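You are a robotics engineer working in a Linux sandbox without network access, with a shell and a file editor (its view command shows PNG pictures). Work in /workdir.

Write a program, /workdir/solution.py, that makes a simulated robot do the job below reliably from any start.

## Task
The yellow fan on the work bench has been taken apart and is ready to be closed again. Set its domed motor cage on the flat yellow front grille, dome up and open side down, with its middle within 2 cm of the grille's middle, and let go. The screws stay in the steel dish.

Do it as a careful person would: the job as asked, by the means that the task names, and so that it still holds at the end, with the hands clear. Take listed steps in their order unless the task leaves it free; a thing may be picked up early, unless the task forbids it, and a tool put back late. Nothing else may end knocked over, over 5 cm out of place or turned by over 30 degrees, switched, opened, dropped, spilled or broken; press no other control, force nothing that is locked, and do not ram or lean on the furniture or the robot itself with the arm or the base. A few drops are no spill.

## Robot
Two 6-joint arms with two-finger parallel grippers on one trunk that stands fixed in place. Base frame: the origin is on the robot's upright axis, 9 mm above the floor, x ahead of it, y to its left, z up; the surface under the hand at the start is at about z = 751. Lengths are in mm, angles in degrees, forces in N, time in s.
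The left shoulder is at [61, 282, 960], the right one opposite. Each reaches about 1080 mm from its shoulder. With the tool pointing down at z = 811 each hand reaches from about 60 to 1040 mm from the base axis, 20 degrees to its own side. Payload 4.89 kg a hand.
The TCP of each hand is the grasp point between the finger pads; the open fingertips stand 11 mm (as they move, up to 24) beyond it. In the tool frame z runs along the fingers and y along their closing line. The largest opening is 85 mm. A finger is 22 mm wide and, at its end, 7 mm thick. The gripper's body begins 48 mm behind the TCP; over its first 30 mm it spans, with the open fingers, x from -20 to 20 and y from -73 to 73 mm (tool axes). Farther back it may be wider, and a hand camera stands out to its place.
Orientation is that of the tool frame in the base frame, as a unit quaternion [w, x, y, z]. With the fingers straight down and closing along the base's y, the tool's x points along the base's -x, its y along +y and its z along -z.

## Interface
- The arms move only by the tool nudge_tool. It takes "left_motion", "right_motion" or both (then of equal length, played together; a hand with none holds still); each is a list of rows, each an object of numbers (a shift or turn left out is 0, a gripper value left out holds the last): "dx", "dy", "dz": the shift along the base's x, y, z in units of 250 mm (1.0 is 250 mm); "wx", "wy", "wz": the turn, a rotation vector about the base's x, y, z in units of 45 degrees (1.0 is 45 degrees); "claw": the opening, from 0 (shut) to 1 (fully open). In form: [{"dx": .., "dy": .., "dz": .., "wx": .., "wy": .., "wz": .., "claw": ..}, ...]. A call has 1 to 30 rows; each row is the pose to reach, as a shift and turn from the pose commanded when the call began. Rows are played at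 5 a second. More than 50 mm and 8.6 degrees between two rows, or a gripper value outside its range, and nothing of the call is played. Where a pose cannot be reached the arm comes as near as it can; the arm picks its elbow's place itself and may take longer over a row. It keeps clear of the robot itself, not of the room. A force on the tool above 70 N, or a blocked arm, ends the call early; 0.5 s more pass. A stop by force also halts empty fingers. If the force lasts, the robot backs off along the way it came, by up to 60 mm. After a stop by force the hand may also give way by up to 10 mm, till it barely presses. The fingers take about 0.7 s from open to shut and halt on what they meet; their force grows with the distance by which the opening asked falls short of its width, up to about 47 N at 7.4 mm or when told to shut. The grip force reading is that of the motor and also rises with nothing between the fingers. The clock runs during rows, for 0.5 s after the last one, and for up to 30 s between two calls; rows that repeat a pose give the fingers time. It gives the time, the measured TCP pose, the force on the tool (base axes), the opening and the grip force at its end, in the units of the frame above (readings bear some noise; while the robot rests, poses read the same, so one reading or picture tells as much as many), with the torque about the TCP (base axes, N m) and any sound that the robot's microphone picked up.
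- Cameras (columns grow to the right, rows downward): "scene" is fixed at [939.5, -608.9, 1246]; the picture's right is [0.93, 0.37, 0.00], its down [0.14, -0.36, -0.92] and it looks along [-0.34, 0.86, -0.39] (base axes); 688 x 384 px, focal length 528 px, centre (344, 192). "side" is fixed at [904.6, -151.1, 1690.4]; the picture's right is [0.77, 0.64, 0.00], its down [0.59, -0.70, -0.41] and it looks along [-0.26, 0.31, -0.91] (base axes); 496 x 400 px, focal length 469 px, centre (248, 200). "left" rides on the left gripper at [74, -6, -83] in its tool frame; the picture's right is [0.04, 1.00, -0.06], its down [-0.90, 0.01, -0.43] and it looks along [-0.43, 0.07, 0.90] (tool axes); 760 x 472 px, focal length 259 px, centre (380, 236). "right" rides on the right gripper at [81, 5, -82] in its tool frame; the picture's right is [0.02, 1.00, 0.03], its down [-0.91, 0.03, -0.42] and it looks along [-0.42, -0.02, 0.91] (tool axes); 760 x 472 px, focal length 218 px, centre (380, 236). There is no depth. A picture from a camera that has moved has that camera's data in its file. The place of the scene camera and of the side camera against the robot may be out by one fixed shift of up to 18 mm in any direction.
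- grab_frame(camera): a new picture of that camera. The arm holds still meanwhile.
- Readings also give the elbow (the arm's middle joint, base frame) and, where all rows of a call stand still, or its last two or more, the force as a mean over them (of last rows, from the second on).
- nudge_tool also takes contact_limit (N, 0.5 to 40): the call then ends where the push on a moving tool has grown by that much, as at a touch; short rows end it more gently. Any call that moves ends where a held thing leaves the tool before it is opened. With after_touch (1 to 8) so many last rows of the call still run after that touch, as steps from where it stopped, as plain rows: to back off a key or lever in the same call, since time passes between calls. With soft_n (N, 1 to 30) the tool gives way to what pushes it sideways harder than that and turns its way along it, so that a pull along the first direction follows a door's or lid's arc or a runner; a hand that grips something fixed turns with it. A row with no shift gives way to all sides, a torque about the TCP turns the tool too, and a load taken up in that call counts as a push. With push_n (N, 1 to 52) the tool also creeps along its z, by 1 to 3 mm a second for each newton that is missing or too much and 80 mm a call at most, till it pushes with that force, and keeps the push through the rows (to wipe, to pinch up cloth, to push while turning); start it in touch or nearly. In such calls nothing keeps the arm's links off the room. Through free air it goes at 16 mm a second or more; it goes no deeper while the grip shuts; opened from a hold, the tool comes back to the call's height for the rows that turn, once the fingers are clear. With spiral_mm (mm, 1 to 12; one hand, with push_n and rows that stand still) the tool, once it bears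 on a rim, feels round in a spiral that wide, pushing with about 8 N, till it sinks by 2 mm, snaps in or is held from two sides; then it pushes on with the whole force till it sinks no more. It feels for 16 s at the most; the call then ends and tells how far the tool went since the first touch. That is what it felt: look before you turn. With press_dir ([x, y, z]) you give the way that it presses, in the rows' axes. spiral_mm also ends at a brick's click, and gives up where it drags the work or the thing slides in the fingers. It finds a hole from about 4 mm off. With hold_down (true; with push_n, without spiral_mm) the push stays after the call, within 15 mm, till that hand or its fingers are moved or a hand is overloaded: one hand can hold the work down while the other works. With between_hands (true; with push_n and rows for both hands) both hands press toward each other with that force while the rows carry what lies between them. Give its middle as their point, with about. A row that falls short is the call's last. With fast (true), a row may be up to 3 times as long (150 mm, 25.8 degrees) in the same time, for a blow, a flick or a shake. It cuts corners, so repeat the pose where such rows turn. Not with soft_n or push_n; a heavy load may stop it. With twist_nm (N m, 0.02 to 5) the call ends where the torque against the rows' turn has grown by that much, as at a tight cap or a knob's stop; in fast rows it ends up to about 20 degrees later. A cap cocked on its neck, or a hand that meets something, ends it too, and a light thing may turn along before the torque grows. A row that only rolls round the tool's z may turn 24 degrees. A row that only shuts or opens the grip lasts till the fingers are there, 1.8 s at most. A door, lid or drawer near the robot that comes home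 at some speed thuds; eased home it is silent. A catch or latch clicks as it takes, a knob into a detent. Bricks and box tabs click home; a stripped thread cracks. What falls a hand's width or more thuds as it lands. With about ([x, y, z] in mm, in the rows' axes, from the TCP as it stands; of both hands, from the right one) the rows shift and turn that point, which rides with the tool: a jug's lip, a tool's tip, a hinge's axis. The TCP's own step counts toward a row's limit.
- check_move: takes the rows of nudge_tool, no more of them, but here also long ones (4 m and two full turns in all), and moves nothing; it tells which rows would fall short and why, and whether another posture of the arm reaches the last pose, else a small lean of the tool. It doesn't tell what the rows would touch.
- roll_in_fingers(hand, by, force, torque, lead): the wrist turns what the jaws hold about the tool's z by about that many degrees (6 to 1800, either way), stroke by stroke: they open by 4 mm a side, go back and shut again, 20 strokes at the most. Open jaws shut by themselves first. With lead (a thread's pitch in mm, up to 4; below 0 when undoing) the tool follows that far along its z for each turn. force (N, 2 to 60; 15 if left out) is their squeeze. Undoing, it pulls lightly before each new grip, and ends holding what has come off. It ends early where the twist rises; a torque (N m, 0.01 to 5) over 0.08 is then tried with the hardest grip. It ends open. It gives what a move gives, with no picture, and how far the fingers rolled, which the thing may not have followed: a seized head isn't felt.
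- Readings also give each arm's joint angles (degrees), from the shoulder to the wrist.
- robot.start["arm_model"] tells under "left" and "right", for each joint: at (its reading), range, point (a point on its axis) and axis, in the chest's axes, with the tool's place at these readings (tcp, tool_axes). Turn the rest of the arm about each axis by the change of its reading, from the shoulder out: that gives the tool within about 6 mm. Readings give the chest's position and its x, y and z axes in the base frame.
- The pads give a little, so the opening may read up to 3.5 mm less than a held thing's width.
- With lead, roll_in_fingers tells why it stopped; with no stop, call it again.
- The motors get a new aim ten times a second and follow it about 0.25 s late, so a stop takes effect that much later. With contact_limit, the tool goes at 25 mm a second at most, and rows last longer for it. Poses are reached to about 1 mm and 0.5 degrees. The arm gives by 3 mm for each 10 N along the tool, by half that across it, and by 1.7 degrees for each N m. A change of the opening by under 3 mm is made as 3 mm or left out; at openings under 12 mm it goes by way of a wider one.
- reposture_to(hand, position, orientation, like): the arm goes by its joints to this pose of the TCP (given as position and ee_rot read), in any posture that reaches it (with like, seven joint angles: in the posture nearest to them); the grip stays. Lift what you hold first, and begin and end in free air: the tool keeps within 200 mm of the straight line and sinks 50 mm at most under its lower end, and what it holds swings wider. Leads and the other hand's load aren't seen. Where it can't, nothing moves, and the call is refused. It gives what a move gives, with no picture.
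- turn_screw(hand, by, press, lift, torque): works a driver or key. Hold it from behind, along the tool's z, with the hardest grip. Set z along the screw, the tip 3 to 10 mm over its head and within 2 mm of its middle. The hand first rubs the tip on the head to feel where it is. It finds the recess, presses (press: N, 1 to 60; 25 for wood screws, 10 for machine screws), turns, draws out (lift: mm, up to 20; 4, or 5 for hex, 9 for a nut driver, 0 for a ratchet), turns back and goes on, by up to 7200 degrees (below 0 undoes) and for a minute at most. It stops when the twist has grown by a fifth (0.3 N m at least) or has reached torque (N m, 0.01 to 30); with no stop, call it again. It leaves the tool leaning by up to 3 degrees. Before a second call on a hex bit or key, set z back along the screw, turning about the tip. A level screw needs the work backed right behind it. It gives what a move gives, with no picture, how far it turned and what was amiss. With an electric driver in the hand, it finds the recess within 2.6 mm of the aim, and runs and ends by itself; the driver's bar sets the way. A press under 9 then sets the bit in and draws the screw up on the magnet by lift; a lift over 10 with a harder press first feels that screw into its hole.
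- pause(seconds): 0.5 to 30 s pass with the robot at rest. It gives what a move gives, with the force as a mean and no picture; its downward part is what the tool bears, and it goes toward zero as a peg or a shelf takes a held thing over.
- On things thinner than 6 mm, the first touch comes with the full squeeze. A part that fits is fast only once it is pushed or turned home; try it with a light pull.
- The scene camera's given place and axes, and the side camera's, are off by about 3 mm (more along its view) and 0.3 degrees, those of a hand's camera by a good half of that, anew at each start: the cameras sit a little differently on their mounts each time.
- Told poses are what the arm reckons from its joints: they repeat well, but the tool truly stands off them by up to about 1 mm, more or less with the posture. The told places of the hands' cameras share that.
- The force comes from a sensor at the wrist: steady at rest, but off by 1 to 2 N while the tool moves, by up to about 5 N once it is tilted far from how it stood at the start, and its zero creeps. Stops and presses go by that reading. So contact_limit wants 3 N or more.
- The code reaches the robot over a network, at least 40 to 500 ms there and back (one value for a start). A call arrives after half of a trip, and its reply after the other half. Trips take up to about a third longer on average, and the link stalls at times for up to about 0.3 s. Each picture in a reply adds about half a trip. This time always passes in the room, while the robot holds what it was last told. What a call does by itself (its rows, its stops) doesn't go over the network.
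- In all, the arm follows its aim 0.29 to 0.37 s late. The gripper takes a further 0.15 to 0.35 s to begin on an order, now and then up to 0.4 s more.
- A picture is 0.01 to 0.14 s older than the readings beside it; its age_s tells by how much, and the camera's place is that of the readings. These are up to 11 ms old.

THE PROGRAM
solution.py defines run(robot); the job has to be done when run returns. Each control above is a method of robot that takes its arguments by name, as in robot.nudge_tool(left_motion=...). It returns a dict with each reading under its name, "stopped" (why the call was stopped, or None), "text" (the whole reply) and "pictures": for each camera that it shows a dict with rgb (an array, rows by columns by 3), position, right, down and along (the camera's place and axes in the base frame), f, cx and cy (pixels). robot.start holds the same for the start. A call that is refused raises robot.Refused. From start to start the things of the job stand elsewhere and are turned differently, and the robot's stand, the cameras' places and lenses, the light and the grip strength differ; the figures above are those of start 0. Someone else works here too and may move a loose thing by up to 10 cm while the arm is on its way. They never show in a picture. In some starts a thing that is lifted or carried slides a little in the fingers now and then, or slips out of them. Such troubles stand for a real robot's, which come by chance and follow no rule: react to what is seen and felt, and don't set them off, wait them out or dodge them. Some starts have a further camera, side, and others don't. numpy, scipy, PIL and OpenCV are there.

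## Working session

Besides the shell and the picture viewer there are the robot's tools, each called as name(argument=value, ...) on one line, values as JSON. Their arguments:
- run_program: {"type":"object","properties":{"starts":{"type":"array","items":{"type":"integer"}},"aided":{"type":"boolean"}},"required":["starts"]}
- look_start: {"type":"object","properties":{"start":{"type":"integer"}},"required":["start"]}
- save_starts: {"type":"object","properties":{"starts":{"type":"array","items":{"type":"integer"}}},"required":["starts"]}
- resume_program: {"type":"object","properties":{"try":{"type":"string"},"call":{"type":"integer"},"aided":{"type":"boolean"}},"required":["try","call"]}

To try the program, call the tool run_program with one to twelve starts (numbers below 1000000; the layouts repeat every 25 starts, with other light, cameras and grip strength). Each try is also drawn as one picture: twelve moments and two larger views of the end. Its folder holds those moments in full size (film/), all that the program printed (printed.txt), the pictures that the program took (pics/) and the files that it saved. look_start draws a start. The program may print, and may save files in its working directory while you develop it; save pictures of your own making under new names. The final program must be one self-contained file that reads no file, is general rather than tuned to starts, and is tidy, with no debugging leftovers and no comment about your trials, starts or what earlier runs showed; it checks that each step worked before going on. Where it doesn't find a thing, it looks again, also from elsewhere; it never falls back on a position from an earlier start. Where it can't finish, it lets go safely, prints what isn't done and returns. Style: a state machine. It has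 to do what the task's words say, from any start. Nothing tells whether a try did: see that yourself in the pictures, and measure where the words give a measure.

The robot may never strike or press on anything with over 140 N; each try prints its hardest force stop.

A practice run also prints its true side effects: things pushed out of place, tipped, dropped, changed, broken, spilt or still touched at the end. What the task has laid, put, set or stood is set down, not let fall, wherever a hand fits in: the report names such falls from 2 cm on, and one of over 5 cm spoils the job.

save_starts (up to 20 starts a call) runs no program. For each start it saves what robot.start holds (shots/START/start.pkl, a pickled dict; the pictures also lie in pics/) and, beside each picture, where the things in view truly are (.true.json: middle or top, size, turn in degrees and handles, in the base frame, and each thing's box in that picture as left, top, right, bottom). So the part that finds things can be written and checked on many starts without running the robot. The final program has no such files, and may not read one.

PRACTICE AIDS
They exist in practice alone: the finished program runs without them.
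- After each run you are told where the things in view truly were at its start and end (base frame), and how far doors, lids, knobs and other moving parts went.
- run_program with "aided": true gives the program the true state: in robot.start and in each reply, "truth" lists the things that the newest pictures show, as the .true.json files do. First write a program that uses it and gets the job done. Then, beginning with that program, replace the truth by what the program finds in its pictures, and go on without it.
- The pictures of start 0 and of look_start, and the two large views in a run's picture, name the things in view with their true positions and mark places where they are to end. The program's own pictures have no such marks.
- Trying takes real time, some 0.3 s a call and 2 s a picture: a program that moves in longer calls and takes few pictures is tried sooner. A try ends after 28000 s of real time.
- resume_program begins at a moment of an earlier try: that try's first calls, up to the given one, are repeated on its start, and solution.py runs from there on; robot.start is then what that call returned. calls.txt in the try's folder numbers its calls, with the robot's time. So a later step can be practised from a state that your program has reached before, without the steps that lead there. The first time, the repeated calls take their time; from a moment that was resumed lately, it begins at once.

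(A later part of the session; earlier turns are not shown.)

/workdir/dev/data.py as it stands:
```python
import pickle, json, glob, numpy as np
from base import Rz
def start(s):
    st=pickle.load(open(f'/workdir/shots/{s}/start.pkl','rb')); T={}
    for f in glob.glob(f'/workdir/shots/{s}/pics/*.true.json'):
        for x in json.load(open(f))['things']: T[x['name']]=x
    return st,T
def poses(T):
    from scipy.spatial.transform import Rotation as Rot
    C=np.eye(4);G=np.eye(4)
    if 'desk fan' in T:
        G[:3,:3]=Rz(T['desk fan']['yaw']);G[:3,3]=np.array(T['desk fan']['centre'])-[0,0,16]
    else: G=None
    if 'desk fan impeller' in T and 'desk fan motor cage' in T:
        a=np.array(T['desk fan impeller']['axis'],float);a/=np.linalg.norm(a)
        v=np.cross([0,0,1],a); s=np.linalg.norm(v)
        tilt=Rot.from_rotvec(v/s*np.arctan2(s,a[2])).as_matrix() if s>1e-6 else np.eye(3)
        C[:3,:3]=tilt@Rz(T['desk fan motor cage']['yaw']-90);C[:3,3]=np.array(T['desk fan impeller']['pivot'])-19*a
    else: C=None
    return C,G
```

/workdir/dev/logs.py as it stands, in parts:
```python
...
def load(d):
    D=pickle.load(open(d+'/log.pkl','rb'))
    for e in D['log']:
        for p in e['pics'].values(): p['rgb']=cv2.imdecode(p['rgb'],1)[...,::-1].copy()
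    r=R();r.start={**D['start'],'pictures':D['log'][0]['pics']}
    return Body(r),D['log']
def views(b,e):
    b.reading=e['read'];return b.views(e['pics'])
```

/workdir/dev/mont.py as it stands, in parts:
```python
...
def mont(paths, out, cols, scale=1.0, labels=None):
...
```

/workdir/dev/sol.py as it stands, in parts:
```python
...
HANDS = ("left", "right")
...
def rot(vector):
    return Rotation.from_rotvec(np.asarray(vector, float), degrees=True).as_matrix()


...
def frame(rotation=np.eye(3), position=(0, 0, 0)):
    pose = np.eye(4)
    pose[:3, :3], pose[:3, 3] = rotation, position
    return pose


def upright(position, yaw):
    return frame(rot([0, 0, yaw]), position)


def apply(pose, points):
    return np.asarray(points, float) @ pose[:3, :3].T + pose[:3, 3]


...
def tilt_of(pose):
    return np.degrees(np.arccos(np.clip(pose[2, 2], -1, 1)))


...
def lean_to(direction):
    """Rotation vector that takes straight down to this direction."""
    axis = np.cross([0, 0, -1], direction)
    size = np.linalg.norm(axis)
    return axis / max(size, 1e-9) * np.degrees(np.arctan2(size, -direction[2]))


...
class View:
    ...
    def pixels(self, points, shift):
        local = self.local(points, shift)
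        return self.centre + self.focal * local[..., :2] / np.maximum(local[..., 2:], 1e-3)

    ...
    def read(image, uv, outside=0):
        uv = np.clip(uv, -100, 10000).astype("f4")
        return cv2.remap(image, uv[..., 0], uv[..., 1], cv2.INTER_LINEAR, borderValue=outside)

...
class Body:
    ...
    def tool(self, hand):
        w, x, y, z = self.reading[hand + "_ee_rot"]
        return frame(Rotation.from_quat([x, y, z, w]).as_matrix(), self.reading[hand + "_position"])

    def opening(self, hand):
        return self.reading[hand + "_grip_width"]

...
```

```bash
cd /workdir/dev && cat wrap.py summ.py logs.py t_cord0.py over.py mont.py t_plan.py
```

```text
# ---- dev logging ----
import pickle as _pk, time as _tm
_LOG = []
def _true(T):
    C = G = None
    if 'desk fan' in T: G = upright(np.array(T['desk fan']['centre']) - [0, 0, 16], T['desk fan']['yaw'])
    if 'desk fan impeller' in T and 'desk fan motor cage' in T:
        a = np.array(T['desk fan impeller']['axis'], float); a /= np.linalg.norm(a)
        v = np.cross([0, 0, 1], a); s = np.linalg.norm(v)
        tilt = rot(v / s * np.degrees(np.arctan2(s, a[2]))) if s > 1e-6 else np.eye(3)
        C = frame(tilt @ rot([0, 0, T['desk fan motor cage']['yaw'] - 90]), np.array(T['desk fan impeller']['pivot']) - 19 * a)
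    return dict(cage=C, grille=G)
def _p(P): return f'({P[0,3]:.1f} {P[1,3]:.1f} {P[2,3]:.1f} yaw {yaw_of(P):.1f} tilt {tilt_of(P):.1f})'
class _Spy:
    def __init__(s, r): s.r = r; s.start = r.start; s.Refused = r.Refused; s.T = {}; s.pics = {}; s.n = 0; s.note(r.start)
    def note(s, x):
        for t in x.get('truth') or []: s.T[t['name']] = t
        s.pics.update(x.get('pictures') or {})
    def __getattr__(s, k):
        def f(**kw):
            x = getattr(s.r, k)(**kw); s.note(x); s.n += 1
            if k in ('nudge_tool', 'pause'):
                hs = [h for h in HANDS if h + '_motion' in kw] or ([_J[0].plan.hand] if _J[0].plan else [])
                for h in hs:
                    print(f"      #{s.n} {k[:5]} t={x['clock']} {h} n={len(kw.get(h+'_motion',[]))} p={x[h+'_position']} F={x[h+'_wrist_force']} T={x[h+'_torque']} w={x[h+'_grip_width']} roll={x[h+'_joint angles'][6]}", x['stopped'] or '', x.get('sound') or '')
            return x
        return f
_J = []
_look = Job.look
def _look2(self, pictures=None):
    r = self.body.robot; exp = dict(self.poses); t = _tm.process_time(); r.T = r.T if pictures else {}
    seen = _look(self, pictures); T = _true(r.T)
    for n in PARTS:
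        P = self.estimate.poses.get(n)
        print(f'      see {n}', _p(P) if P is not None else None, round(float(self.estimate.support.get(n, 0)), 2),
              '' if T[n] is None or P is None else f'err {np.round((P - T[n])[:3, 3], 1)} {wrap(4*(yaw_of(P) - yaw_of(T[n])))/4:.1f} true tilt {tilt_of(T[n]):.1f}', f'cpu {_tm.process_time()-t:.1f}')
    if 'desk fan plug' in r.T: print('      plug', r.T['desk fan plug']['centre'])
    pics = {c: {**p, 'rgb': cv2.imencode('.jpg', np.asarray(p['rgb'])[..., ::-1], [1, 97, 7, 0x111111])[1]} for c, p in r.pics.items()}
    _LOG.append(dict(n=r.n, pics=pics, read={k: v for k, v in self.body.reading.items() if k not in ('pictures', 'truth', 'text')}, expected=exp, est=dict(self.estimate._asdict()), truth=dict(r.T), bench=self.bench_z, fixed=dict(self.eyes.fixed_shifts)))
    return seen
Job.look = _look2
_pm = plan_move
def plan_move(arms, cage, grille, sides, *a):
    p = _pm(arms, cage, grille, sides, *a)
    print('      plan', sides, p and f'{p.hand} side {p.side} lean {np.degrees(np.arccos(-p.grip[2,2])):.0f} flip {int(np.sign(p.grip[1,0]*p.side))} turn {p.turn:.0f} goalyaw {wrap(yaw_of(p.goal)):.0f} cost {p.cost:.1f} on_grille {p.on_grille}')
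    return p
def run(robot):
    j = Job(_Spy(robot)); _J[:] = [j]
    try: j.run()
    finally: _pk.dump(dict(start={k: v for k, v in robot.start.items() if k not in ('pictures', 'truth')}, log=_LOG), open('log.pkl', 'wb'))
import sys,glob,re
for d in sorted(glob.glob('runs/*'))[-int(sys.argv[1]):]:
    L=open(d+'/printed.txt').read().split('\n')
    print('==',d,' '.join(l[7:] for l in L if l.startswith('state:')))
    for l in L:
        if re.search(r'trouble|plan |stopped [+-]|Done|Not done|Error|Traceback',l) or ('middles' in l): print('    ',l.strip()[:200])
    pl=[l.strip() for l in L if 'plug [' in l]
    if pl: print('    ',pl[0],'->',pl[-1])
import sys,pickle,glob
sys.path.insert(0,'/workdir/dev')
from sol import *
from data import poses as tposes
class R: pass
def load(d):
    D=pickle.load(open(d+'/log.pkl','rb'))
    for e in D['log']:
        for p in e['pics'].values(): p['rgb']=cv2.imdecode(p['rgb'],1)[...,::-1].copy()
    r=R();r.start={**D['start'],'pictures':D['log'][0]['pics']}
    return Body(r),D['log']
def views(b,e):
    b.reading=e['read'];return b.views(e['pics'])
from logs import *
from mont import mont
ims=[];lab=[]
for d in sys.argv[1:]:
    b,L=load(d);e=L[1];V=views(b,e);C=e['est']['poses']['cage']
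    for v in V:
        if v.camera in HANDS or v.camera=='side':
            x,y=np.meshgrid(np.arange(40,190,.6),np.arange(100,-100,-.6))
            uv=v.pixels(apply(C,np.dstack([x,y,x*0+118])),e['est']['shifts'][v.camera])
            ims.append(v.read(e['pics'][v.camera]['rgb'][...,::-1].copy(),uv));lab.append(d[-3:]+v.camera[:2]+str(apply(np.linalg.inv(C),v.eye).round(-1).astype(int)//10))
mont(ims,'dev/a.png',8,1,lab)
import sys
sys.path.insert(0,'dev')
from sol import *
def overlay(view,rgb,poses,shift,yellow=False):
    im=np.asarray(rgb)[...,2::-1].copy()
    if yellow: im=cv2.cvtColor((view.yellow*255).astype('u1'),cv2.COLOR_GRAY2BGR)
    im=cv2.resize(im,None,fx=2,fy=2,interpolation=cv2.INTER_CUBIC)
    h=cv2.resize(view.hidden,None,fx=2,fy=2)>0
    im[h]=(im[h]*0.7+np.array([60,0,0])).clip(0,255)
    cover=view.paint(yellow_solids(poses),shift)
    for n,p in poses.items():
        m=match_outline(view,n,p,shift,cover,2,3.0)
        if m is None: continue
        noise=np.hypot(0.5,0.6*m.pixel_size);ok=m.found&(abs(m.errors)<2*noise)
        for uv,o,f in zip(view.pixels(m.points,shift),ok,m.found):
            cv2.circle(im,tuple(np.round(uv*2+0.5).astype(int).tolist()),1,(0,255,0) if o else (255,0,255) if f else (0,0,255),-1)
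    return im
if __name__=='__main__':
    from data import start,poses
    from t_start import R
    from mont import mont
    s=int(sys.argv[1]);st,T=start(s);r=R();r.start=st;b=Body(r);V=b.views(st['pictures']);C,G=poses(T)
    e=Eyes().fit(V,{'cage':C,'grille':G},['cage','grille']);print(e.support)
    mont([overlay(v,st['pictures'][v.camera]['rgb'],e.poses,e.shifts[v.camera],len(sys.argv)>2) for v in V],'dev/a.png',2,0.66)
import sys, cv2, numpy as np, os
def mont(paths, out, cols, scale=1.0, labels=None):
    ims=[cv2.imread(p) if isinstance(p,str) else p for p in paths]
    ims=[cv2.resize(i,None,fx=scale,fy=scale,interpolation=cv2.INTER_AREA if scale<1 else cv2.INTER_CUBIC) if i is not None else np.zeros((10,10,3),np.uint8) for i in ims]
    H=max(i.shape[0] for i in ims);W=max(i.shape[1] for i in ims)
    rows=(len(ims)+cols-1)//cols
    M=np.zeros((rows*H,cols*W,3),np.uint8)
    for k,i in enumerate(ims):
        r,c=divmod(k,cols);M[r*H:r*H+i.shape[0],c*W:c*W+i.shape[1]]=i
        if labels: cv2.putText(M,str(labels[k]),(c*W+5,r*H+20),0,0.7,(0,0,255),2)
    cv2.imwrite(out,M)
if __name__=='__main__':
    for c in ['scene','side','left','right']:
        mont([f'shots/{s}/pics/000_{c}.png' for s in range(20)],f'dev/m_{c}.png',4,0.65,list(range(20)))
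import sys,time
sys.path.insert(0,'dev')
from sol import *
from data import start,poses
from t_start import err,R
rng=np.random.default_rng(0)
def d(p):
    if p is None: return 'NONE'
    lean=np.degrees(np.arccos(-p.grip[2,2]));flip=int(np.sign(p.grip[1,0]*p.side))
    return f'{p.hand:5s} side {p.side:2d} lean {lean:2.0f} flip {flip:2d} turn {p.turn:4.0f} goalyaw {wrap(yaw_of(p.goal)):4.0f} cost {p.cost:.1f} {"" if p.on_grille else "TWO"}'
if __name__=='__main__':
  for s in range(20):
    st,T=start(s);C,G=poses(T);r=R();r.start=st;b=Body(r);V=b.views(st['pictures'])
    trail=heading((C-G)[:3,3])
    print(s,C[:3,3],round(yaw_of(C)),G[:3,3],round(yaw_of(G)),'trail',round(trail),'cord',[(v.camera,cord_side(v,C,np.zeros(3))) for v in V if v.camera in HANDS])
    for sides in ([1],[-1]):
        t=time.process_time();p=plan_move(b.arms,C,G,sides,trail);print('     ',d(p),round(time.process_time()-t,1))
```

```bash
cd /workdir && export OMP_NUM_THREADS=1 OPENBLAS_NUM_THREADS=1 && python dev/t_cord0.py runs/007_start{1,2,3,4,5,6,7,8,9,10}; cat runs/007_start6/printed.txt | head -80
```

```text
state: survey
      see cage (658.9 -105.9 756.8 yaw 56.0 tilt 0.3) 0.93 err [-0.1 -1.9  0.8] 0.0 true tilt 0.0 cpu 1.0
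      see grille (940.6 65.4 757.8 yaw 41.2 tilt 0.1) 0.96 err [-1.4 -2.6  1.8] 0.2 true tilt 0.0 cpu 1.0
      plug [732.0, -272.0, 763.0]
state: inspect
      #1 nudge t=3.7 right n=9 p=[749.4, -23.8, 1023.8] F=[1.0, -0.9, 0.1] T=[0.12, 0.11, -0.01] w=85.2 roll=-9.4  
      #2 nudge t=7.6 left n=15 p=[962.4, 103.8, 985.0] F=[-0.3, -0.7, 1.5] T=[0.13, 0.02, 0.07] w=85.2 roll=-12.1  
      see cage (660.1 -105.0 755.0 yaw 55.9 tilt 0.1) 0.85 err [ 1.1 -1.  -1. ] -0.1 true tilt 0.0 cpu 0.4
      see grille (941.7 66.5 756.7 yaw 41.3 tilt 0.2) 0.98 err [-0.3 -1.5  0.7] 0.3 true tilt 0.0 cpu 0.4
      plug [732.0, -272.0, 763.0]
  the middles are 321.7 mm apart, the axes 329.7 mm; the cage is -21.7 mm over its seat and tilted by 0.1 degrees
state: choose
      plan [1, -1] right side -1 lean 30 flip 1 turn -195 goalyaw -139 cost 3.4 on_grille True
state: approach
      #7 nudge t=15.1 right n=22 p=[763.2, -46.5, 948.7] F=[0.3, 0.4, 0.9] T=[-0.09, -0.04, 0.07] w=21.1 roll=-119.2  
      #8 nudge t=17.3 right n=7 p=[765.8, -50.7, 935.4] F=[-0.6, 0.5, 0.2] T=[-0.08, -0.1, 0.02] w=21.1 roll=-138.5  
      see cage (658.5 -103.0 755.0 yaw 55.6 tilt 0.3) 0.84 err [-0.5  1.  -1. ] -0.4 true tilt 0.0 cpu 0.5
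      see grille (942.1 67.2 756.1 yaw 41.1 tilt 0.2) 0.97 err [ 0.1 -0.8  0.1] 0.1 true tilt 0.0 cpu 0.5
      plug [732.0, -272.0, 763.0]
state: pinch
      #13 nudge t=20.5 right n=1 p=[765.2, -49.8, 935.5] F=[-0.3, 1.0, 0.3] T=[-0.12, -0.07, 0.06] w=21.1 roll=-138.4  
      #14 pause t=21.7 right n=0 p=[765.2, -49.8, 935.5] F=[-0.2, 1.1, 0.4] T=[-0.15, -0.08, 0.07] w=21.1 roll=-138.4  
      #15 nudge t=27.1 right n=22 p=[730.0, -25.5, 862.5] F=[0.3, 0.4, 1.0] T=[-0.07, -0.03, 0.08] w=21.1 roll=-136.2  
      #16 nudge t=28.8 right n=1 p=[730.0, -25.8, 862.7] F=[0.3, 0.2, 0.8] T=[-0.08, -0.04, 0.09] w=7.9 roll=-136.3  
      #17 pause t=30.1 right n=0 p=[730.0, -25.8, 862.7] F=[0.5, 0.1, 0.8] T=[-0.09, -0.04, 0.12] w=7.9 roll=-136.3  
state: lift
      #18 nudge t=32.3 right n=7 p=[730.2, -25.6, 907.1] F=[-1.1, 0.9, -3.3] T=[0.15, -0.45, 0.02] w=7.9 roll=-136.2  
      #19 pause t=33.6 right n=0 p=[730.3, -25.5, 907.1] F=[-1.1, 1.0, -3.3] T=[0.14, -0.46, 0.03] w=7.9 roll=-136.2  
      see cage (658.1 -101.9 797.9 yaw 55.9 tilt 0.6) 0.83 err [-2.   1.1 -1.1] -0.1 true tilt 0.6 cpu 0.4
      see grille (942.1 67.2 756.4 yaw 41.2 tilt 0.2) 0.87 err [ 0.1 -0.8  0.4] 0.2 true tilt 0.0 cpu 0.4
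      plug [732.0, -272.0, 763.0]
state: turn
      #24 nudge t=41.0 right n=22 p=[715.6, -190.6, 908.0] F=[2.2, -0.3, -3.7] T=[-0.29, 0.08, 0.08] w=7.9 roll=-36.4  
      #25 nudge t=45.9 right n=20 p=[568.7, -157.9, 908.0] F=[1.5, -2.1, -4.3] T=[0.06, 0.43, -0.01] w=7.9 roll=71.6  
state: carry
      #26 nudge t=48.4 right n=8 p=[680.6, -91.0, 908.1] F=[0.5, -1.3, -3.3] T=[-0.03, 0.36, 0.0] w=7.9 roll=72.8  
      see cage (767.3 -34.0 798.8 yaw -138.5 tilt 0.7) 0.84 err [-1.5 -1.2 -1.2] -0.5 true tilt 0.8 cpu 0.4
      see grille (942.0 66.9 755.8 yaw 41.2 tilt 0.3) 0.96 err [-0.  -1.1 -0.2] 0.2 true tilt 0.0 cpu 0.4
      plug [732.0, -272.0, 763.0]
      #31 nudge t=55.8 left n=22 p=[425.9, 498.2, 1102.1] F=[0.0, 0.1, -0.4] T=[-0.01, -0.02, 0.01] w=85.2 roll=-35.9  
      #32 nudge t=57.4 left n=4 p=[389.5, 525.2, 1110.5] F=[0.1, 0.3, -0.2] T=[-0.04, 0.01, 0.0] w=85.2 roll=-40.3  
      #33 nudge t=61.3 right n=15 p=[852.9, 10.7, 906.6] F=[1.2, -1.1, -3.9] T=[-0.09, 0.43, -0.05] w=7.9 roll=74.1  
state: align
      #34 nudge t=65.7 left n=17 p=[794.0, 321.6, 1098.3] F=[-0.1, -1.3, 3.1] T=[0.34, 0.18, 0.13] w=85.2 roll=-27.8  
      see cage (942.1 67.8 799.3 yaw -138.7 tilt 0.7) 0.8 err [ 0.1 -0.2 -0.7] 0.3 true tilt 0.0 cpu 0.4
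      see grille (940.7 66.2 755.5 yaw 41.3 tilt 0.2) 0.92 err [-1.3 -1.8 -0.5] 0.3 true tilt 0.0 cpu 0.4
      plug [732.0, -272.0, 763.0]
      #39 nudge t=68.7 right n=1 p=[852.8, 8.5, 906.2] F=[1.1, -1.3, -3.8] T=[-0.05, 0.42, 0.0] w=7.9 roll=73.9  
state: align
      see cage (940.0 66.0 797.7 yaw -138.6 tilt 0.2) 0.8 err [ 0.2 -1.  -0.3] 0.4 true tilt 0.6 cpu 0.4
      see grille (940.6 66.1 755.4 yaw 41.3 tilt 0.2) 0.93 err [-1.4 -1.9 -0.6] 0.3 true tilt 0.0 cpu 0.4
      plug [732.0, -272.0, 763.0]
state: lower
      #44 nudge t=75.5 right n=21 p=[853.2, 8.8, 879.8] F=[1.2, -1.4, -3.0] T=[0.09, 0.18, -0.02] w=7.9 roll=73.9 stopped in row 20 (right hand): the force on the tool changed by as much as was asked; the commanded pose now lies on the row's line, as far along as the tool got 
      #45 pause t=76.8 right n=0 p=[853.6, 9.1, 880.4] F=[1.0, -1.7, -1.5] T=[0.23, -0.03, -0.02] w=7.9 roll=73.9  
  stopped -2.5 mm over the seat
state: release
      #46 nudge t=78.5 right n=2 p=[851.6, 7.9, 879.6] F=[1.6, -0.9, -0.8] T=[0.11, 0.09, -0.06] w=15.1 roll=73.9  
      #47 nudge t=81.8 right n=9 p=[824.0, 35.7, 947.6] F=[0.8, -1.2, -4.2] T=[-0.04, 0.35, -0.02] w=13.9 roll=76.7  
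state: inspect
      #48 nudge t=87.1 right n=22 p=[417.2, -489.1, 1098.1] F=[0.6, -0.4, -3.9] T=[-0.3, 0.05, -0.03] w=85.6 roll=-28.7  
      #49 nudge t=88.7 right n=4 p=[389.6, -524.6, 1108.5] F=[0.8, -0.4, -4.4] T=[-0.3, 0.03, -0.02] w=85.6 roll=-40.0  
      #50 nudge t=92.0 left n=11 p=[899.8, 38.6, 1055.2] F=[0.2, -0.5, 1.3] T=[0.06, 0.11, 0.04] w=85.2 roll=-8.3  
      #51 nudge t=97.0 right n=20 p=[683.3, -68.8, 1102.6] F=[3.3, -0.9, -5.8] T=[-0.27, -0.03, 0.24] w=85.6 roll=-9.0  
      see cage None 0.0  cpu 4.2
      see grille (932.3 62.5 758.4 yaw 41.2 tilt 0.1) 0.86 err [-0.7 -1.5  2.4] 0.2 true tilt 0.0 cpu 4.2
      plug [712.0, -281.0, 763.0]
state: search
  trouble: the cage or the grille is not to be seen
      #56 nudge t=105.6 left n=10 p=[761.5, 243.9, 1179.9] F=[-0.1, -0.2, 0.1] T=[0.01, -0.01, 0.01] w=85.2 roll=-11.4  
      #57 nudge t=108.4 right n=9 p=[755.3, -104.5, 1180.6] F=[1.0, -0.3, -4.6] T=[-0.31, 0.02, -0.01] w=85.6 roll=-10.1  
      see cage None 0.0  cpu 3.8
      see grille (931.1 64.0 760.3 yaw 41.2 tilt 0.2) 0.78 err [-1.9 -0.   4.3] 0.2 true tilt 0.0 cpu 3.8
state: search
  trouble: the cage or the grille is not to be seen
      #62 nudge t=116.6 left n=10 p=[733.9, 510.3, 1173.7] F=[-0.2, -0.6, -0.4] T=[0.07, -0.05, 0.0] w=85.2 roll=-11.5  
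      #63 nudge t=119.7 right n=11 p=[628.2, 147.2, 1182.4] F=[0.9, -1.2, -3.5] T=[-0.13, -0.11, 0.03] w=85.6 roll=-9.6  
      see cage None 0.0  cpu 4.2
      see grille (932.8 63.8 757.9 yaw 41.2 tilt 0.3) 0.96 err [-0.2 -0.2  1.9] 0.2 true tilt 0.0 cpu 4.2
state: search
```

View /workdir/dev/a.png

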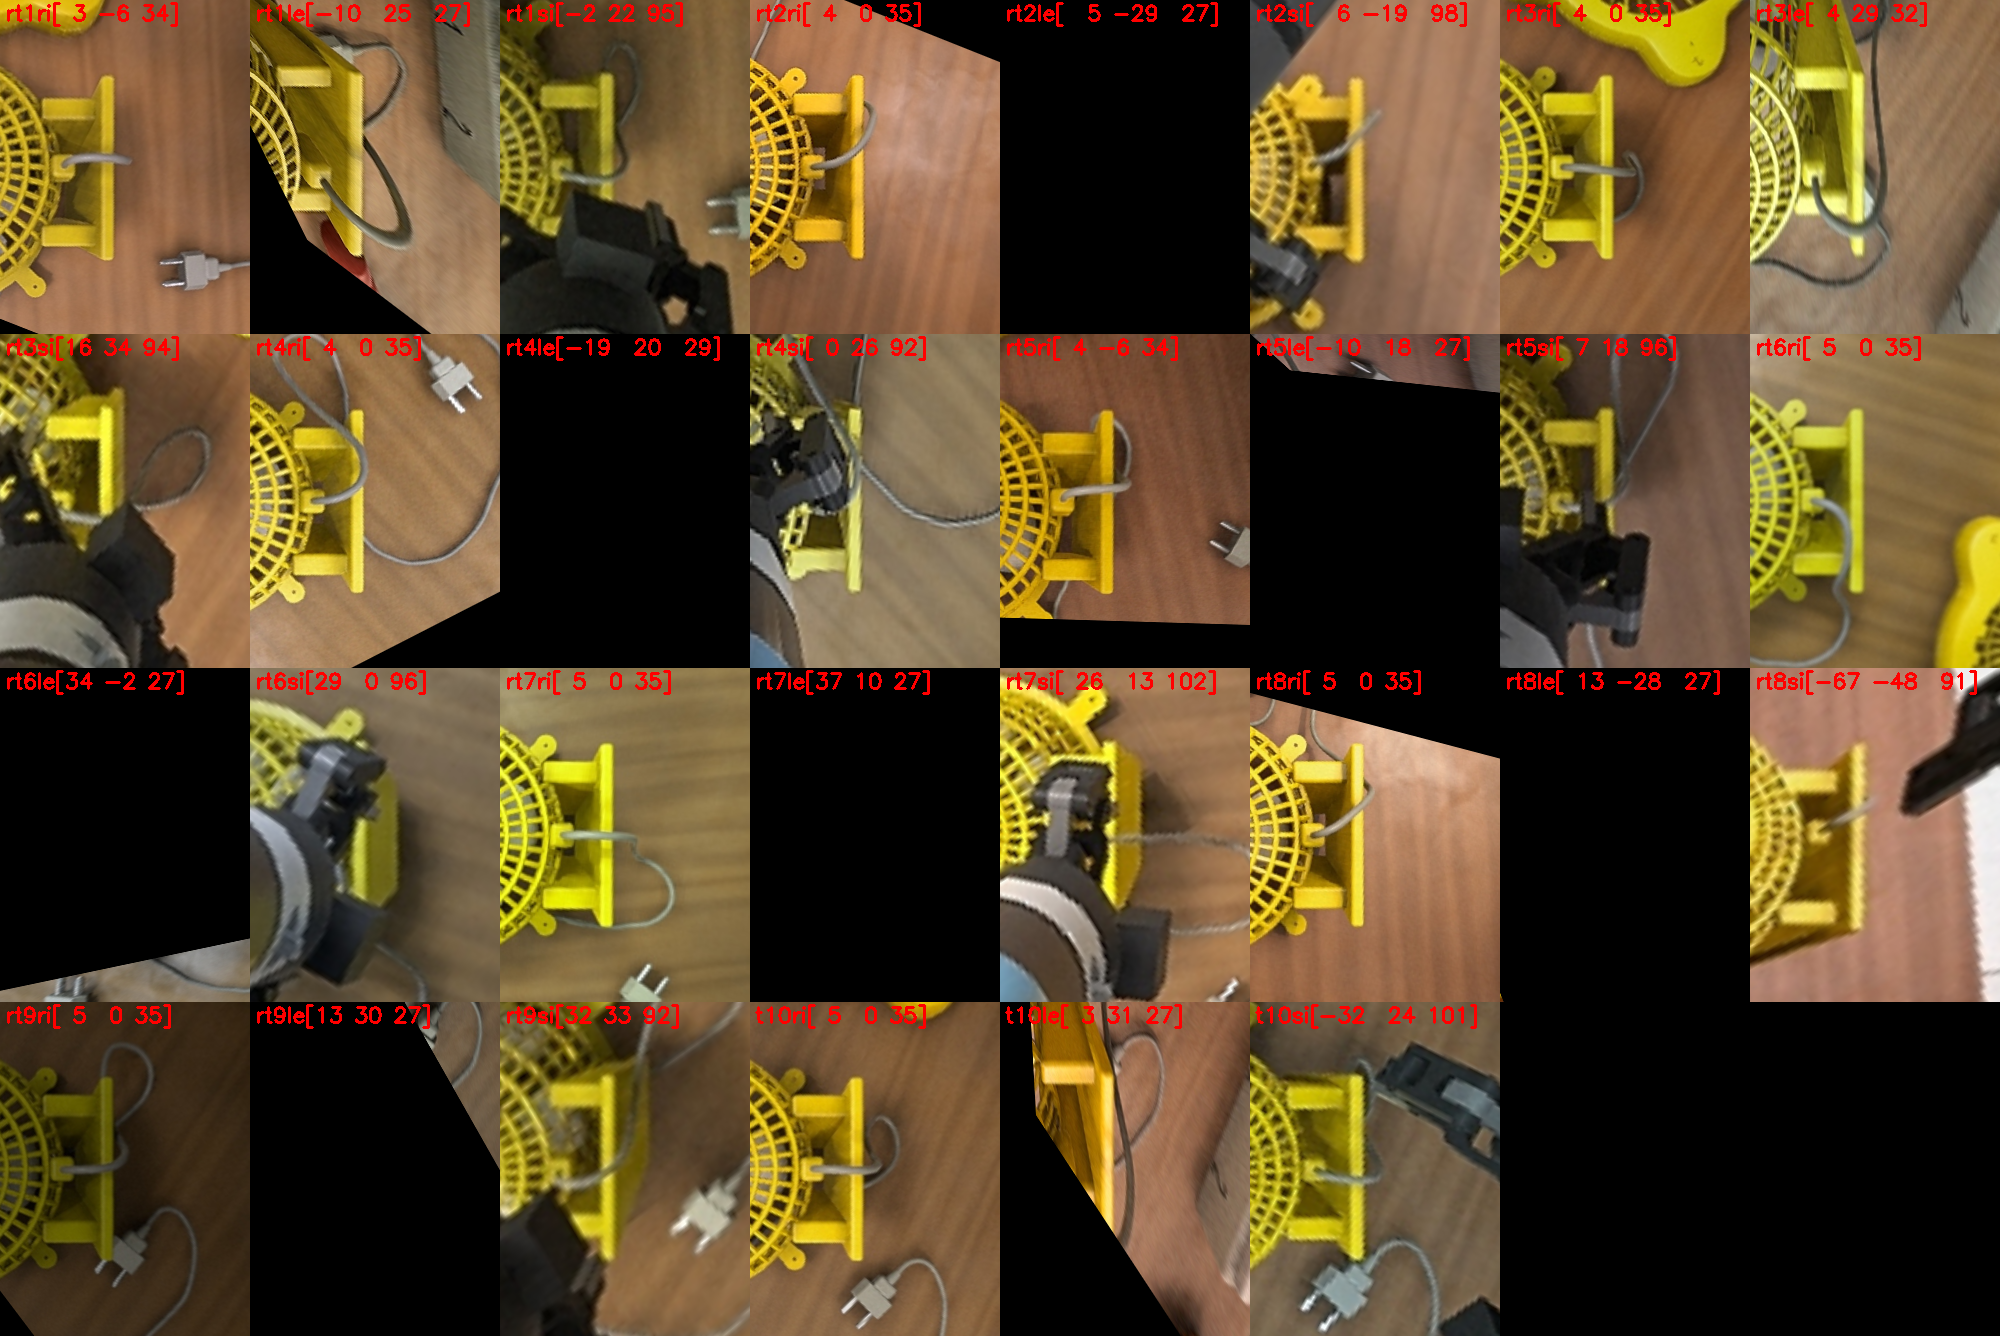

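```bash
cd /workdir && export OMP_NUM_THREADS=1 OPENBLAS_NUM_THREADS=1 && cat > dev/t_cord1.py <<'E'
from logs import *
from mont import mont
ims=[];lab=[]
for d in sys.argv[1:]:
    b,L=load(d);e=L[1];V=views(b,e);C=e['est']['poses']['cage']
    v=min((v for v in V if v.camera in HANDS),key=lambda v:np.linalg.norm((v.eye-C[:3,3])[:2]))
    x,y=np.meshgrid(np.arange(60,130,.3),np.arange(65,-65,-.3))
    uv=v.pixels(apply(C,np.dstack([x,y,x*0+118])),e['est']['shifts'][v.camera])
    ims.append(v.read(e['pics'][v.camera]['rgb'][...,::-1].copy(),uv));lab.append(d[-3:])
    ims.append(cv2.cvtColor((v.read(v.yellow,uv)*255).astype('u1'),cv2.COLOR_GRAY2BGR));lab.append('')
mont(ims,'dev/a.png',8,1,lab)
E
python dev/t_cord1.py runs/007_start{1,2,3,4,5,6,7,8,9,10} runs/004_start0
```

```text
(no output)
```

View /workdir/dev/a.png

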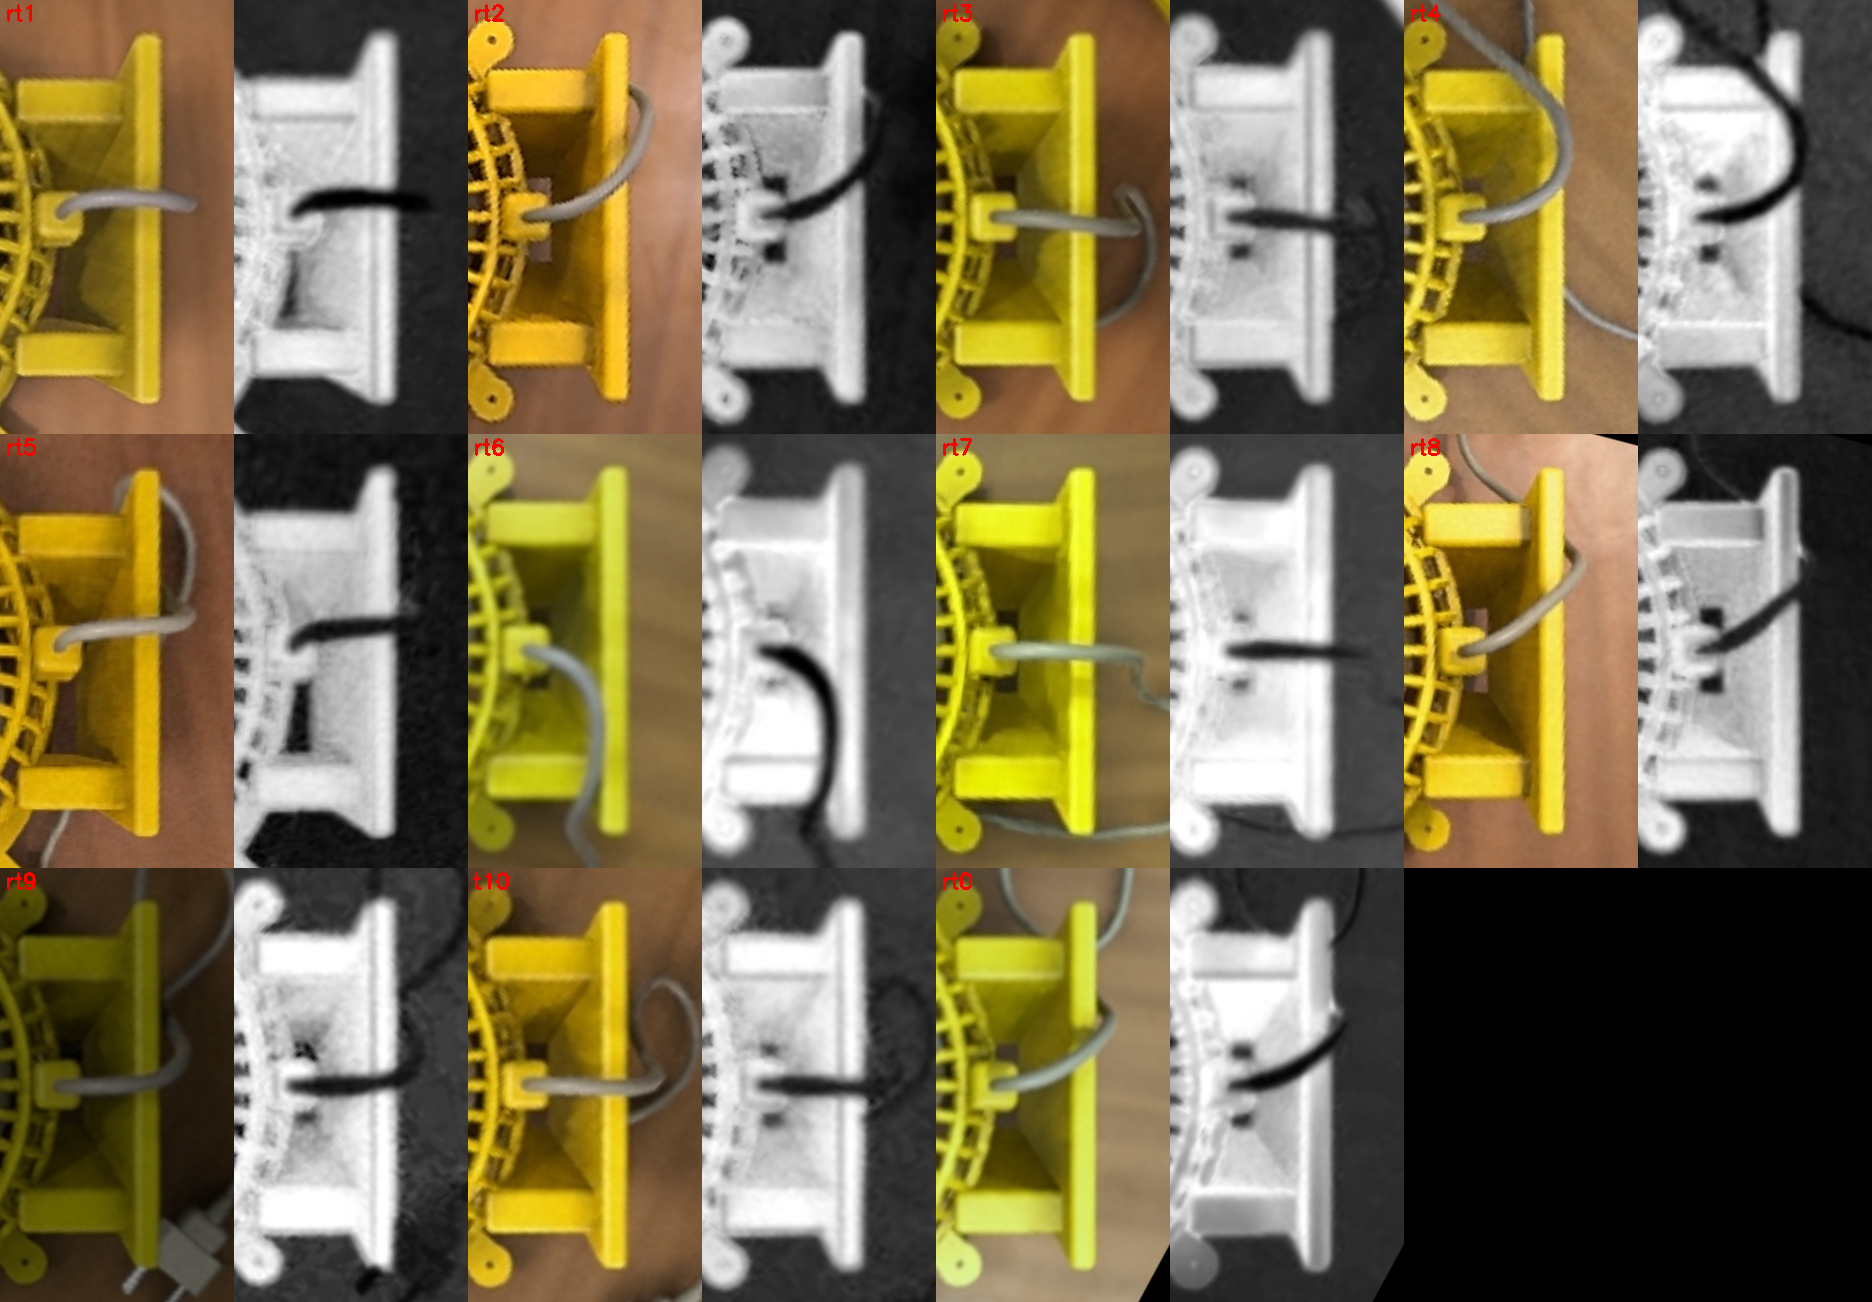

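```bash
cd /workdir && export OMP_NUM_THREADS=1 OPENBLAS_NUM_THREADS=1 && cat > dev/t_slide.py <<'E'
from logs import *
def _true(T):
    C = G = None
    if 'desk fan' in T: G = upright(np.array(T['desk fan']['centre']) - [0, 0, 16], T['desk fan']['yaw'])
    if 'desk fan impeller' in T and 'desk fan motor cage' in T:
        a = np.array(T['desk fan impeller']['axis'], float); a /= np.linalg.norm(a)
        v = np.cross([0, 0, 1], a); s = np.linalg.norm(v)
        tilt = rot(v / s * np.degrees(np.arctan2(s, a[2]))) if s > 1e-6 else np.eye(3)
        C = frame(tilt @ rot([0, 0, T['desk fan motor cage']['yaw'] - 90]), np.array(T['desk fan impeller']['pivot']) - 19 * a)
    return C,G
for d in sys.argv[1:]:
    b,L=load(d);print(d)
    for e in L:
        b.reading=e['read']
        for h in HANDS:
            if b.opening(h)<12:
                C=e['est']['poses'].get('cage');G=e['est']['poses'].get('grille')
                if C is None: print('   ',e['n'],'none');continue
                g=np.linalg.inv(C)@b.tool(h)
                print('   ',e['n'],e['read']['clock'],h,'w',b.opening(h),'tcp',g[:3,3].round(1),'lean',lean_to(g[:3,2]).round(1),'h',round(C[2,3]-e['bench'],1),'tilt',round(tilt_of(C),1),'dist',None if G is None else round(np.linalg.norm((C-G)[:2,3])))
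E
python dev/t_slide.py runs/007_start{1,2,3,4,5,6,7,8,9,10} runs/004_start0; ls runs/007_start10
```

```text
runs/007_start1
    24 34.3 left w 8.0 tcp [105.5 -23.8 120.3] lean [24.1  0.6  0. ] h 27.5 tilt 4.3 dist 247
    30 42.4 left w 8.0 tcp [107.  -25.  124.2] lean [27.   0.9  0. ] h 35.9 tilt 3.1 dist 202
    37 54.5 left w 8.0 tcp [107.3 -24.8 125.6] lean [28.9  1.5  0. ] h 40.4 tilt 1.9 dist 3
    42 57.1 left w 8.0 tcp [107.1 -24.9 125.5] lean [28.8  1.6  0. ] h 42.0 tilt 0.1 dist 1
    49 66.2 left w 8.0 tcp [107.  -25.1 125.2] lean [29.  1.  0.] h 43.0 tilt 0.8 dist 1
runs/007_start2
    24 37.6 left w 8.2 tcp [105.6 -20.2 112.2] lean [21.   0.8  0. ] h 37.5 tilt 1.5 dist 331
    30 46.3 left w 8.2 tcp [104.7 -21.4 112.5] lean [21.9  0.6  0. ] h 41.0 tilt 0.8 dist 202
    36 57.3 left w 8.2 tcp [104.2 -22.3 121.5] lean [25.   0.9  0. ] h 32.7 tilt 3.3 dist 6
    41 61.0 left w 8.2 tcp [104.7 -21.8 120.3] lean [25.4  1.4  0. ] h 41.9 tilt 0.8 dist 2
    48 70.7 left w 8.2 tcp [104.6 -21.9 121. ] lean [25.2  1.   0. ] h 42.3 tilt 0.2 dist 2
    55 80.0 left w 8.2 tcp [104.6 -22.  120.8] lean [25.5  0.9  0. ] h 42.5 tilt 0.8 dist 1
runs/007_start3
    22 27.4 right w 8.1 tcp [105.9 -20.9 108.5] lean [20.1  0.7  0. ] h 41.7 tilt 0.5 dist 259
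    29 37.3 right w 8.1 tcp [105.  -18.9 106.7] lean [20.2  1.   0. ] h 44.5 tilt 0.3 dist 201
    37 53.6 right w 8.1 tcp [105.  -18.6 108.4] lean [20.1  0.8  0. ] h 41.3 tilt 0.4 dist 1
runs/007_start4
    24 37.6 left w 7.9 tcp [107.3 -20.5 107.7] lean [20.1  0.6  0. ] h 41.8 tilt 0.8 dist 278
    30 45.2 left w 7.9 tcp [107.3 -19.5 107.6] lean [20.   0.9  0. ] h 43.4 tilt 0.1 dist 202
    37 58.6 left w 7.9 tcp [106.4 -19.5 108.7] lean [19.6  0.9  0. ] h 42.1 tilt 0.2 dist 1
    44 69.0 left w 7.9 tcp [106.  -19.3 108.4] lean [19.7  0.8  0. ] h 41.1 tilt 0.3 dist 1
    51 78.8 left w 7.9 tcp [106.6 -19.4 109. ] lean [19.8  0.8  0. ] h 41.9 tilt 0.9 dist 1
    58 89.0 left w 7.9 tcp [106.4 -19.6 109. ] lean [19.7  0.8  0. ] h 42.1 tilt 0.7 dist 1
    65 99.2 left w 7.9 tcp [106.6 -19.4 109.1] lean [19.7  0.8  0. ] h 42.1 tilt 0.8 dist 1
    72 109.6 left w 7.9 tcp [106.3 -19.4 108.8] lean [19.7  0.9  0. ] h 41.8 tilt 0.9 dist 1
    79 119.6 left w 7.9 tcp [106.4 -19.2 108.9] lean [19.7  0.7  0. ] h 41.5 tilt 0.6 dist 1
    86 129.8 left w 7.9 tcp [106.4 -19.4 108.9] lean [19.8  0.7  0. ] h 42.3 tilt 0.6 dist 1
runs/007_start5
    24 31.9 left w 8.1 tcp [104.  -19.9 107.5] lean [20.3  0.4  0. ] h 42.2 tilt 0.5 dist 262
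    30 38.4 left w 8.1 tcp [105.5 -22.2 116.3] lean [24.9  0.5  0. ] h 32.4 tilt 4.7 dist 201
    37 50.0 left w 8.1 tcp [105.  -20.4 115.6] lean [25.   0.6  0. ] h 42.6 tilt 0.1 dist 1
runs/007_start6
    23 33.6 right w 7.9 tcp [104.5 -16.2 108.5] lean [29.5  0.2  0. ] h 41.6 tilt 0.6 dist 331
    30 48.4 right w 7.9 tcp [103.6 -15.8 108.3] lean [30.   0.6  0. ] h 43.0 tilt 0.7 dist 202
    38 65.7 right w 7.9 tcp [103.7 -14.4 108.1] lean [29.7  0.2  0. ] h 43.8 tilt 0.7 dist 2
    43 68.7 right w 7.9 tcp [103.5 -14.8 108.5] lean [29.6  0.1  0. ] h 42.3 tilt 0.2 dist 1
runs/007_start7
    23 36.7 right w 7.9 tcp [105.3 -20.  108.9] lean [29.9  0.2  0. ] h 41.6 tilt 0.3 dist 441
    32 61.7 right w 7.9 tcp [105.3 -20.3 108.8] lean [30.  -0.3  0. ] h 39.9 tilt 0.3 dist 198
    38 73.8 right w 7.9 tcp [104.7 -19.8 107.8] lean [30.2  0.3  0. ] h 44.6 tilt 0.5 dist 3
    43 78.6 right w 7.9 tcp [105.1 -19.4 107.4] lean [29.9  0.2  0. ] h 42.2 tilt 0.5 dist 1
runs/007_start8
    25 44.1 left w 7.9 tcp [105.  -14.9 108.8] lean [19.4  0.4  0. ] h 41.1 tilt 0.9 dist 282
    31 54.3 left w 7.9 tcp [104.4 -17.2 109.1] lean [20.3  0.3  0. ] h 39.3 tilt 0.7 dist 199
    38 68.3 left w 7.9 tcp [104.4 -16.9 109.5] lean [19.7  0.5  0. ] h 42.8 tilt 0.6 dist 2
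    43 72.5 left w 7.9 tcp [104.7 -16.6 109.4] lean [19.6  0.5  0. ] h 43.3 tilt 0.3 dist 0
    50 84.0 left w 7.9 tcp [104.4 -16.7 109.6] lean [19.7  0.4  0. ] h 40.6 tilt 0.3 dist 1
    57 94.7 left w 7.9 tcp [104.2 -16.6 109.2] lean [19.6  0.3  0. ] h 41.4 tilt 0.7 dist 1
    64 105.5 left w 7.9 tcp [104.3 -16.7 109.4] lean [19.8  0.4  0. ] h 40.5 tilt 1.1 dist 3
    69 109.6 left w 7.9 tcp [104.3 -16.4 109.7] lean [19.6  0.5  0. ] h 41.9 tilt 0.7 dist 1
    76 120.4 left w 7.9 tcp [104.3 -16.8 109.7] lean [19.5  0.4  0. ] h 42.3 tilt 0.4 dist 1
runs/007_start9
    22 27.9 right w 7.9 tcp [104.1 -21.2 108.6] lean [30.8 -0.2  0. ] h 42.5 tilt 0.7 dist 375
    31 46.7 right w 7.9 tcp [106.  -20.  107.3] lean [30.4  0.6  0. ] h 42.5 tilt 0.7 dist 199
    37 57.3 right w 7.9 tcp [104.7 -20.3 109.7] lean [29.9 -0.4  0. ] h 44.3 tilt 1.0 dist 0
    44 66.3 right w 7.9 tcp [104.3 -20.6 110.3] lean [29.9 -0.5  0. ] h 41.5 tilt 0.2 dist 1
    51 76.4 right w 7.9 tcp [104.5 -20.2 110.5] lean [29.7 -0.4  0. ] h 42.5 tilt 0.4 dist 1
runs/007_start10
    22 28.3 right w 8.1 tcp [106.6 -22.8 108.4] lean [29.6  0.4  0. ] h 42.2 tilt 0.8 dist 291
    29 38.8 right w 8.1 tcp [105.9 -22.3 119.1] lean [36.4  1.   0. ] h 28.6 tilt 6.8 dist 205
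    37 55.9 right w 8.1 tcp [105.3 -23.9 123. ] lean [39.3  0.7  0. ] h 37.3 tilt 3.2 dist 61
    67 108.6 left w 8.1 tcp [105.3 -15.2 109.1] lean [20.1  0.2  0. ] h 42.1 tilt 0.3 dist 25
    72 111.2 left w 8.1 tcp [105.2 -14.8 109.8] lean [20.1  0.3  0. ] h 42.6 tilt 0.1 dist 26
    78 115.7 left w 8.1 tcp [105.1 -14.6 108.6] lean [19.9  0.5  0. ] h 44.9 tilt 0.7 dist 1
runs/004_start0
    23 32.6 left w 8.0 tcp [105.1 -18.1 109.3] lean [19.8  0.3  0. ] h 38.1 tilt 0.4 dist 364
    29 38.0 left w 8.0 tcp [105.3 -19.6 117.6] lean [23.   0.9  0. ] h 35.3 tilt 3.2 dist 201
    36 51.8 left w 8.0 tcp [104.3 -18.2 117.8] lean [22.7  0.4  0. ] h 47.3 tilt 0.6 dist 2
    41 54.2 left w 8.0 tcp [104.3 -18.2 117.6] lean [22.7  0.5  0. ] h 42.8 tilt 0.3 dist 1
calls.txt
film
film.png
log.pkl
pics
printed.txt
solution.py
```

```bash
cd /workdir && cat dev/exp_tail.py; cat runs/008_start6/printed.txt; ls runs/008_start6 runs/008_start6/pics runs/008_start6/film; sed -n 40,50p runs/007_start6/calls.txt | cut -c1-200
```

```text
def run(robot):
    r=_Spy(robot)
    class J: plan=None
    _J[:]=[J]
    b=Body.__new__(Body); b.robot=r; b.reading=robot.start; b.aims={h:b.tool(h) for h in HANDS}
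    h='right'
    def show(cam='right'):
        r.T={}; r.grab_frame(camera=cam); T=_true(r.T); print({k:_p(v) for k,v in T.items() if v is not None})
    show()
    C=_true(r.T)['cage']; home=b.aims[h]
    for w,dx in ((15,2.5),(36,12)):
        loose=frame(position=dx*C[:3,0])@home
        b.follow(h,[b.aims[h],loose,loose],w); f0=b.lift_force(h); show()
        ok=b.feel(h,backed(loose,80),4,3); print(ok,f0-b.lift_force(h)); show()
        if ok: break
        b.move(h,loose,5); show()
{'cage': '(942.0 68.4 774.0 yaw -138.0 tilt 1.1)', 'grille': '(943.0 68.0 756.0 yaw -139.0 tilt 0.0)'}
      #2 nudge t=79.1 right n=3 p=[851.5, 8.0, 879.8] F=[1.5, -1.0, -0.5] T=[0.11, 0.09, -0.03] w=15.1 roll=73.9  
{'cage': '(944.6 69.4 773.0 yaw -138.0 tilt 2.1)', 'grille': '(944.0 69.0 756.0 yaw -139.0 tilt 0.0)'}
      #5 nudge t=82.7 right n=21 p=[846.1, 12.5, 892.2] F=[0.5, -2.2, -0.4] T=[0.13, 0.05, -0.03] w=15.1 roll=74.4 stopped in row 6 (right hand): the force on the tool changed by as much as was asked; the commanded pose now lies on the row's line, as far along as the tool got 
False -0.3
{'cage': '(941.8 68.2 773.0 yaw -140.0 tilt 2.4)', 'grille': '(942.0 69.0 756.0 yaw -139.0 tilt 0.0)'}
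      #8 nudge t=86.2 right n=5 p=[852.2, 7.0, 880.6] F=[0.7, -1.8, -0.2] T=[0.14, 0.1, 0.0] w=15.1 roll=73.8  
{'cage': '(943.4 69.6 773.0 yaw -140.0 tilt 2.1)', 'grille': '(942.0 69.0 756.0 yaw -139.0 tilt 0.0)'}
      #10 nudge t=88.5 right n=3 p=[844.8, 1.1, 880.5] F=[1.8, -0.3, -0.7] T=[0.05, 0.09, -0.06] w=36.4 roll=73.7  
{'cage': '(945.6 71.4 773.0 yaw -139.0 tilt 2.1)', 'grille': '(946.0 72.0 756.0 yaw -139.0 tilt 0.0)'}
      #13 nudge t=92.3 right n=21 p=[838.9, 7.1, 894.2] F=[0.6, -2.5, -1.8] T=[0.18, 0.18, -0.02] w=36.0 roll=74.3 stopped in row 7 (right hand): the force on the tool changed by as much as was asked; the commanded pose now lies on the row's line, as far along as the tool got 
False 1.6
{'cage': '(941.8 71.2 773.0 yaw -140.0 tilt 2.4)', 'grille': '(941.0 70.0 756.0 yaw -140.0 tilt 0.0)'}
      #16 nudge t=95.8 right n=5 p=[845.1, 1.1, 881.0] F=[1.9, -1.2, 0.2] T=[0.18, 0.19, -0.03] w=36.4 roll=73.7  
{'cage': '(943.4 72.6 773.0 yaw -140.0 tilt 2.1)', 'grille': '(943.0 71.0 756.0 yaw -140.0 tilt 0.0)'}
runs/008_start6:
calls.txt
film
film.png
pics
printed.txt
solution.py

runs/008_start6/film:
00_0s.png
01_8s.png
02_20s.png
03_27s.png
04_32s.png
05_48s.png
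06_56s.png
07_66s.png
08_76s.png
09_81s.png
10_92s.png
11_96s.png

runs/008_start6/pics:
058_right.json
058_right.png
061_right.json
061_right.png
065_right.json
065_right.png
068_right.json
068_right.png
071_right.json
071_right.png
075_right.json
075_right.png
077_right.json
077_right.png
40 69.0 s grab_frame
41 69.4 s grab_frame
42 69.8 s grab_frame
43 70.2 s grab_frame
44 75.5 s nudge_tool
45 76.8 s pause
46 78.5 s nudge_tool
47 81.8 s nudge_tool
48 87.1 s nudge_tool
49 88.7 s nudge_tool
50 92.0 s nudge_tool
```

```bash
cd /workdir && python - <<'E'
import sys; sys.path.insert(0,'dev')
from mont import mont
import cv2,glob
ims=[cv2.imread(p)[150:472,200:560] for p in sorted(glob.glob('runs/008_start6/pics/*_right.png'))]
mont(ims,'dev/a.png',4,1.35,list(range(len(ims))))
E
```

```text
(no output)
```

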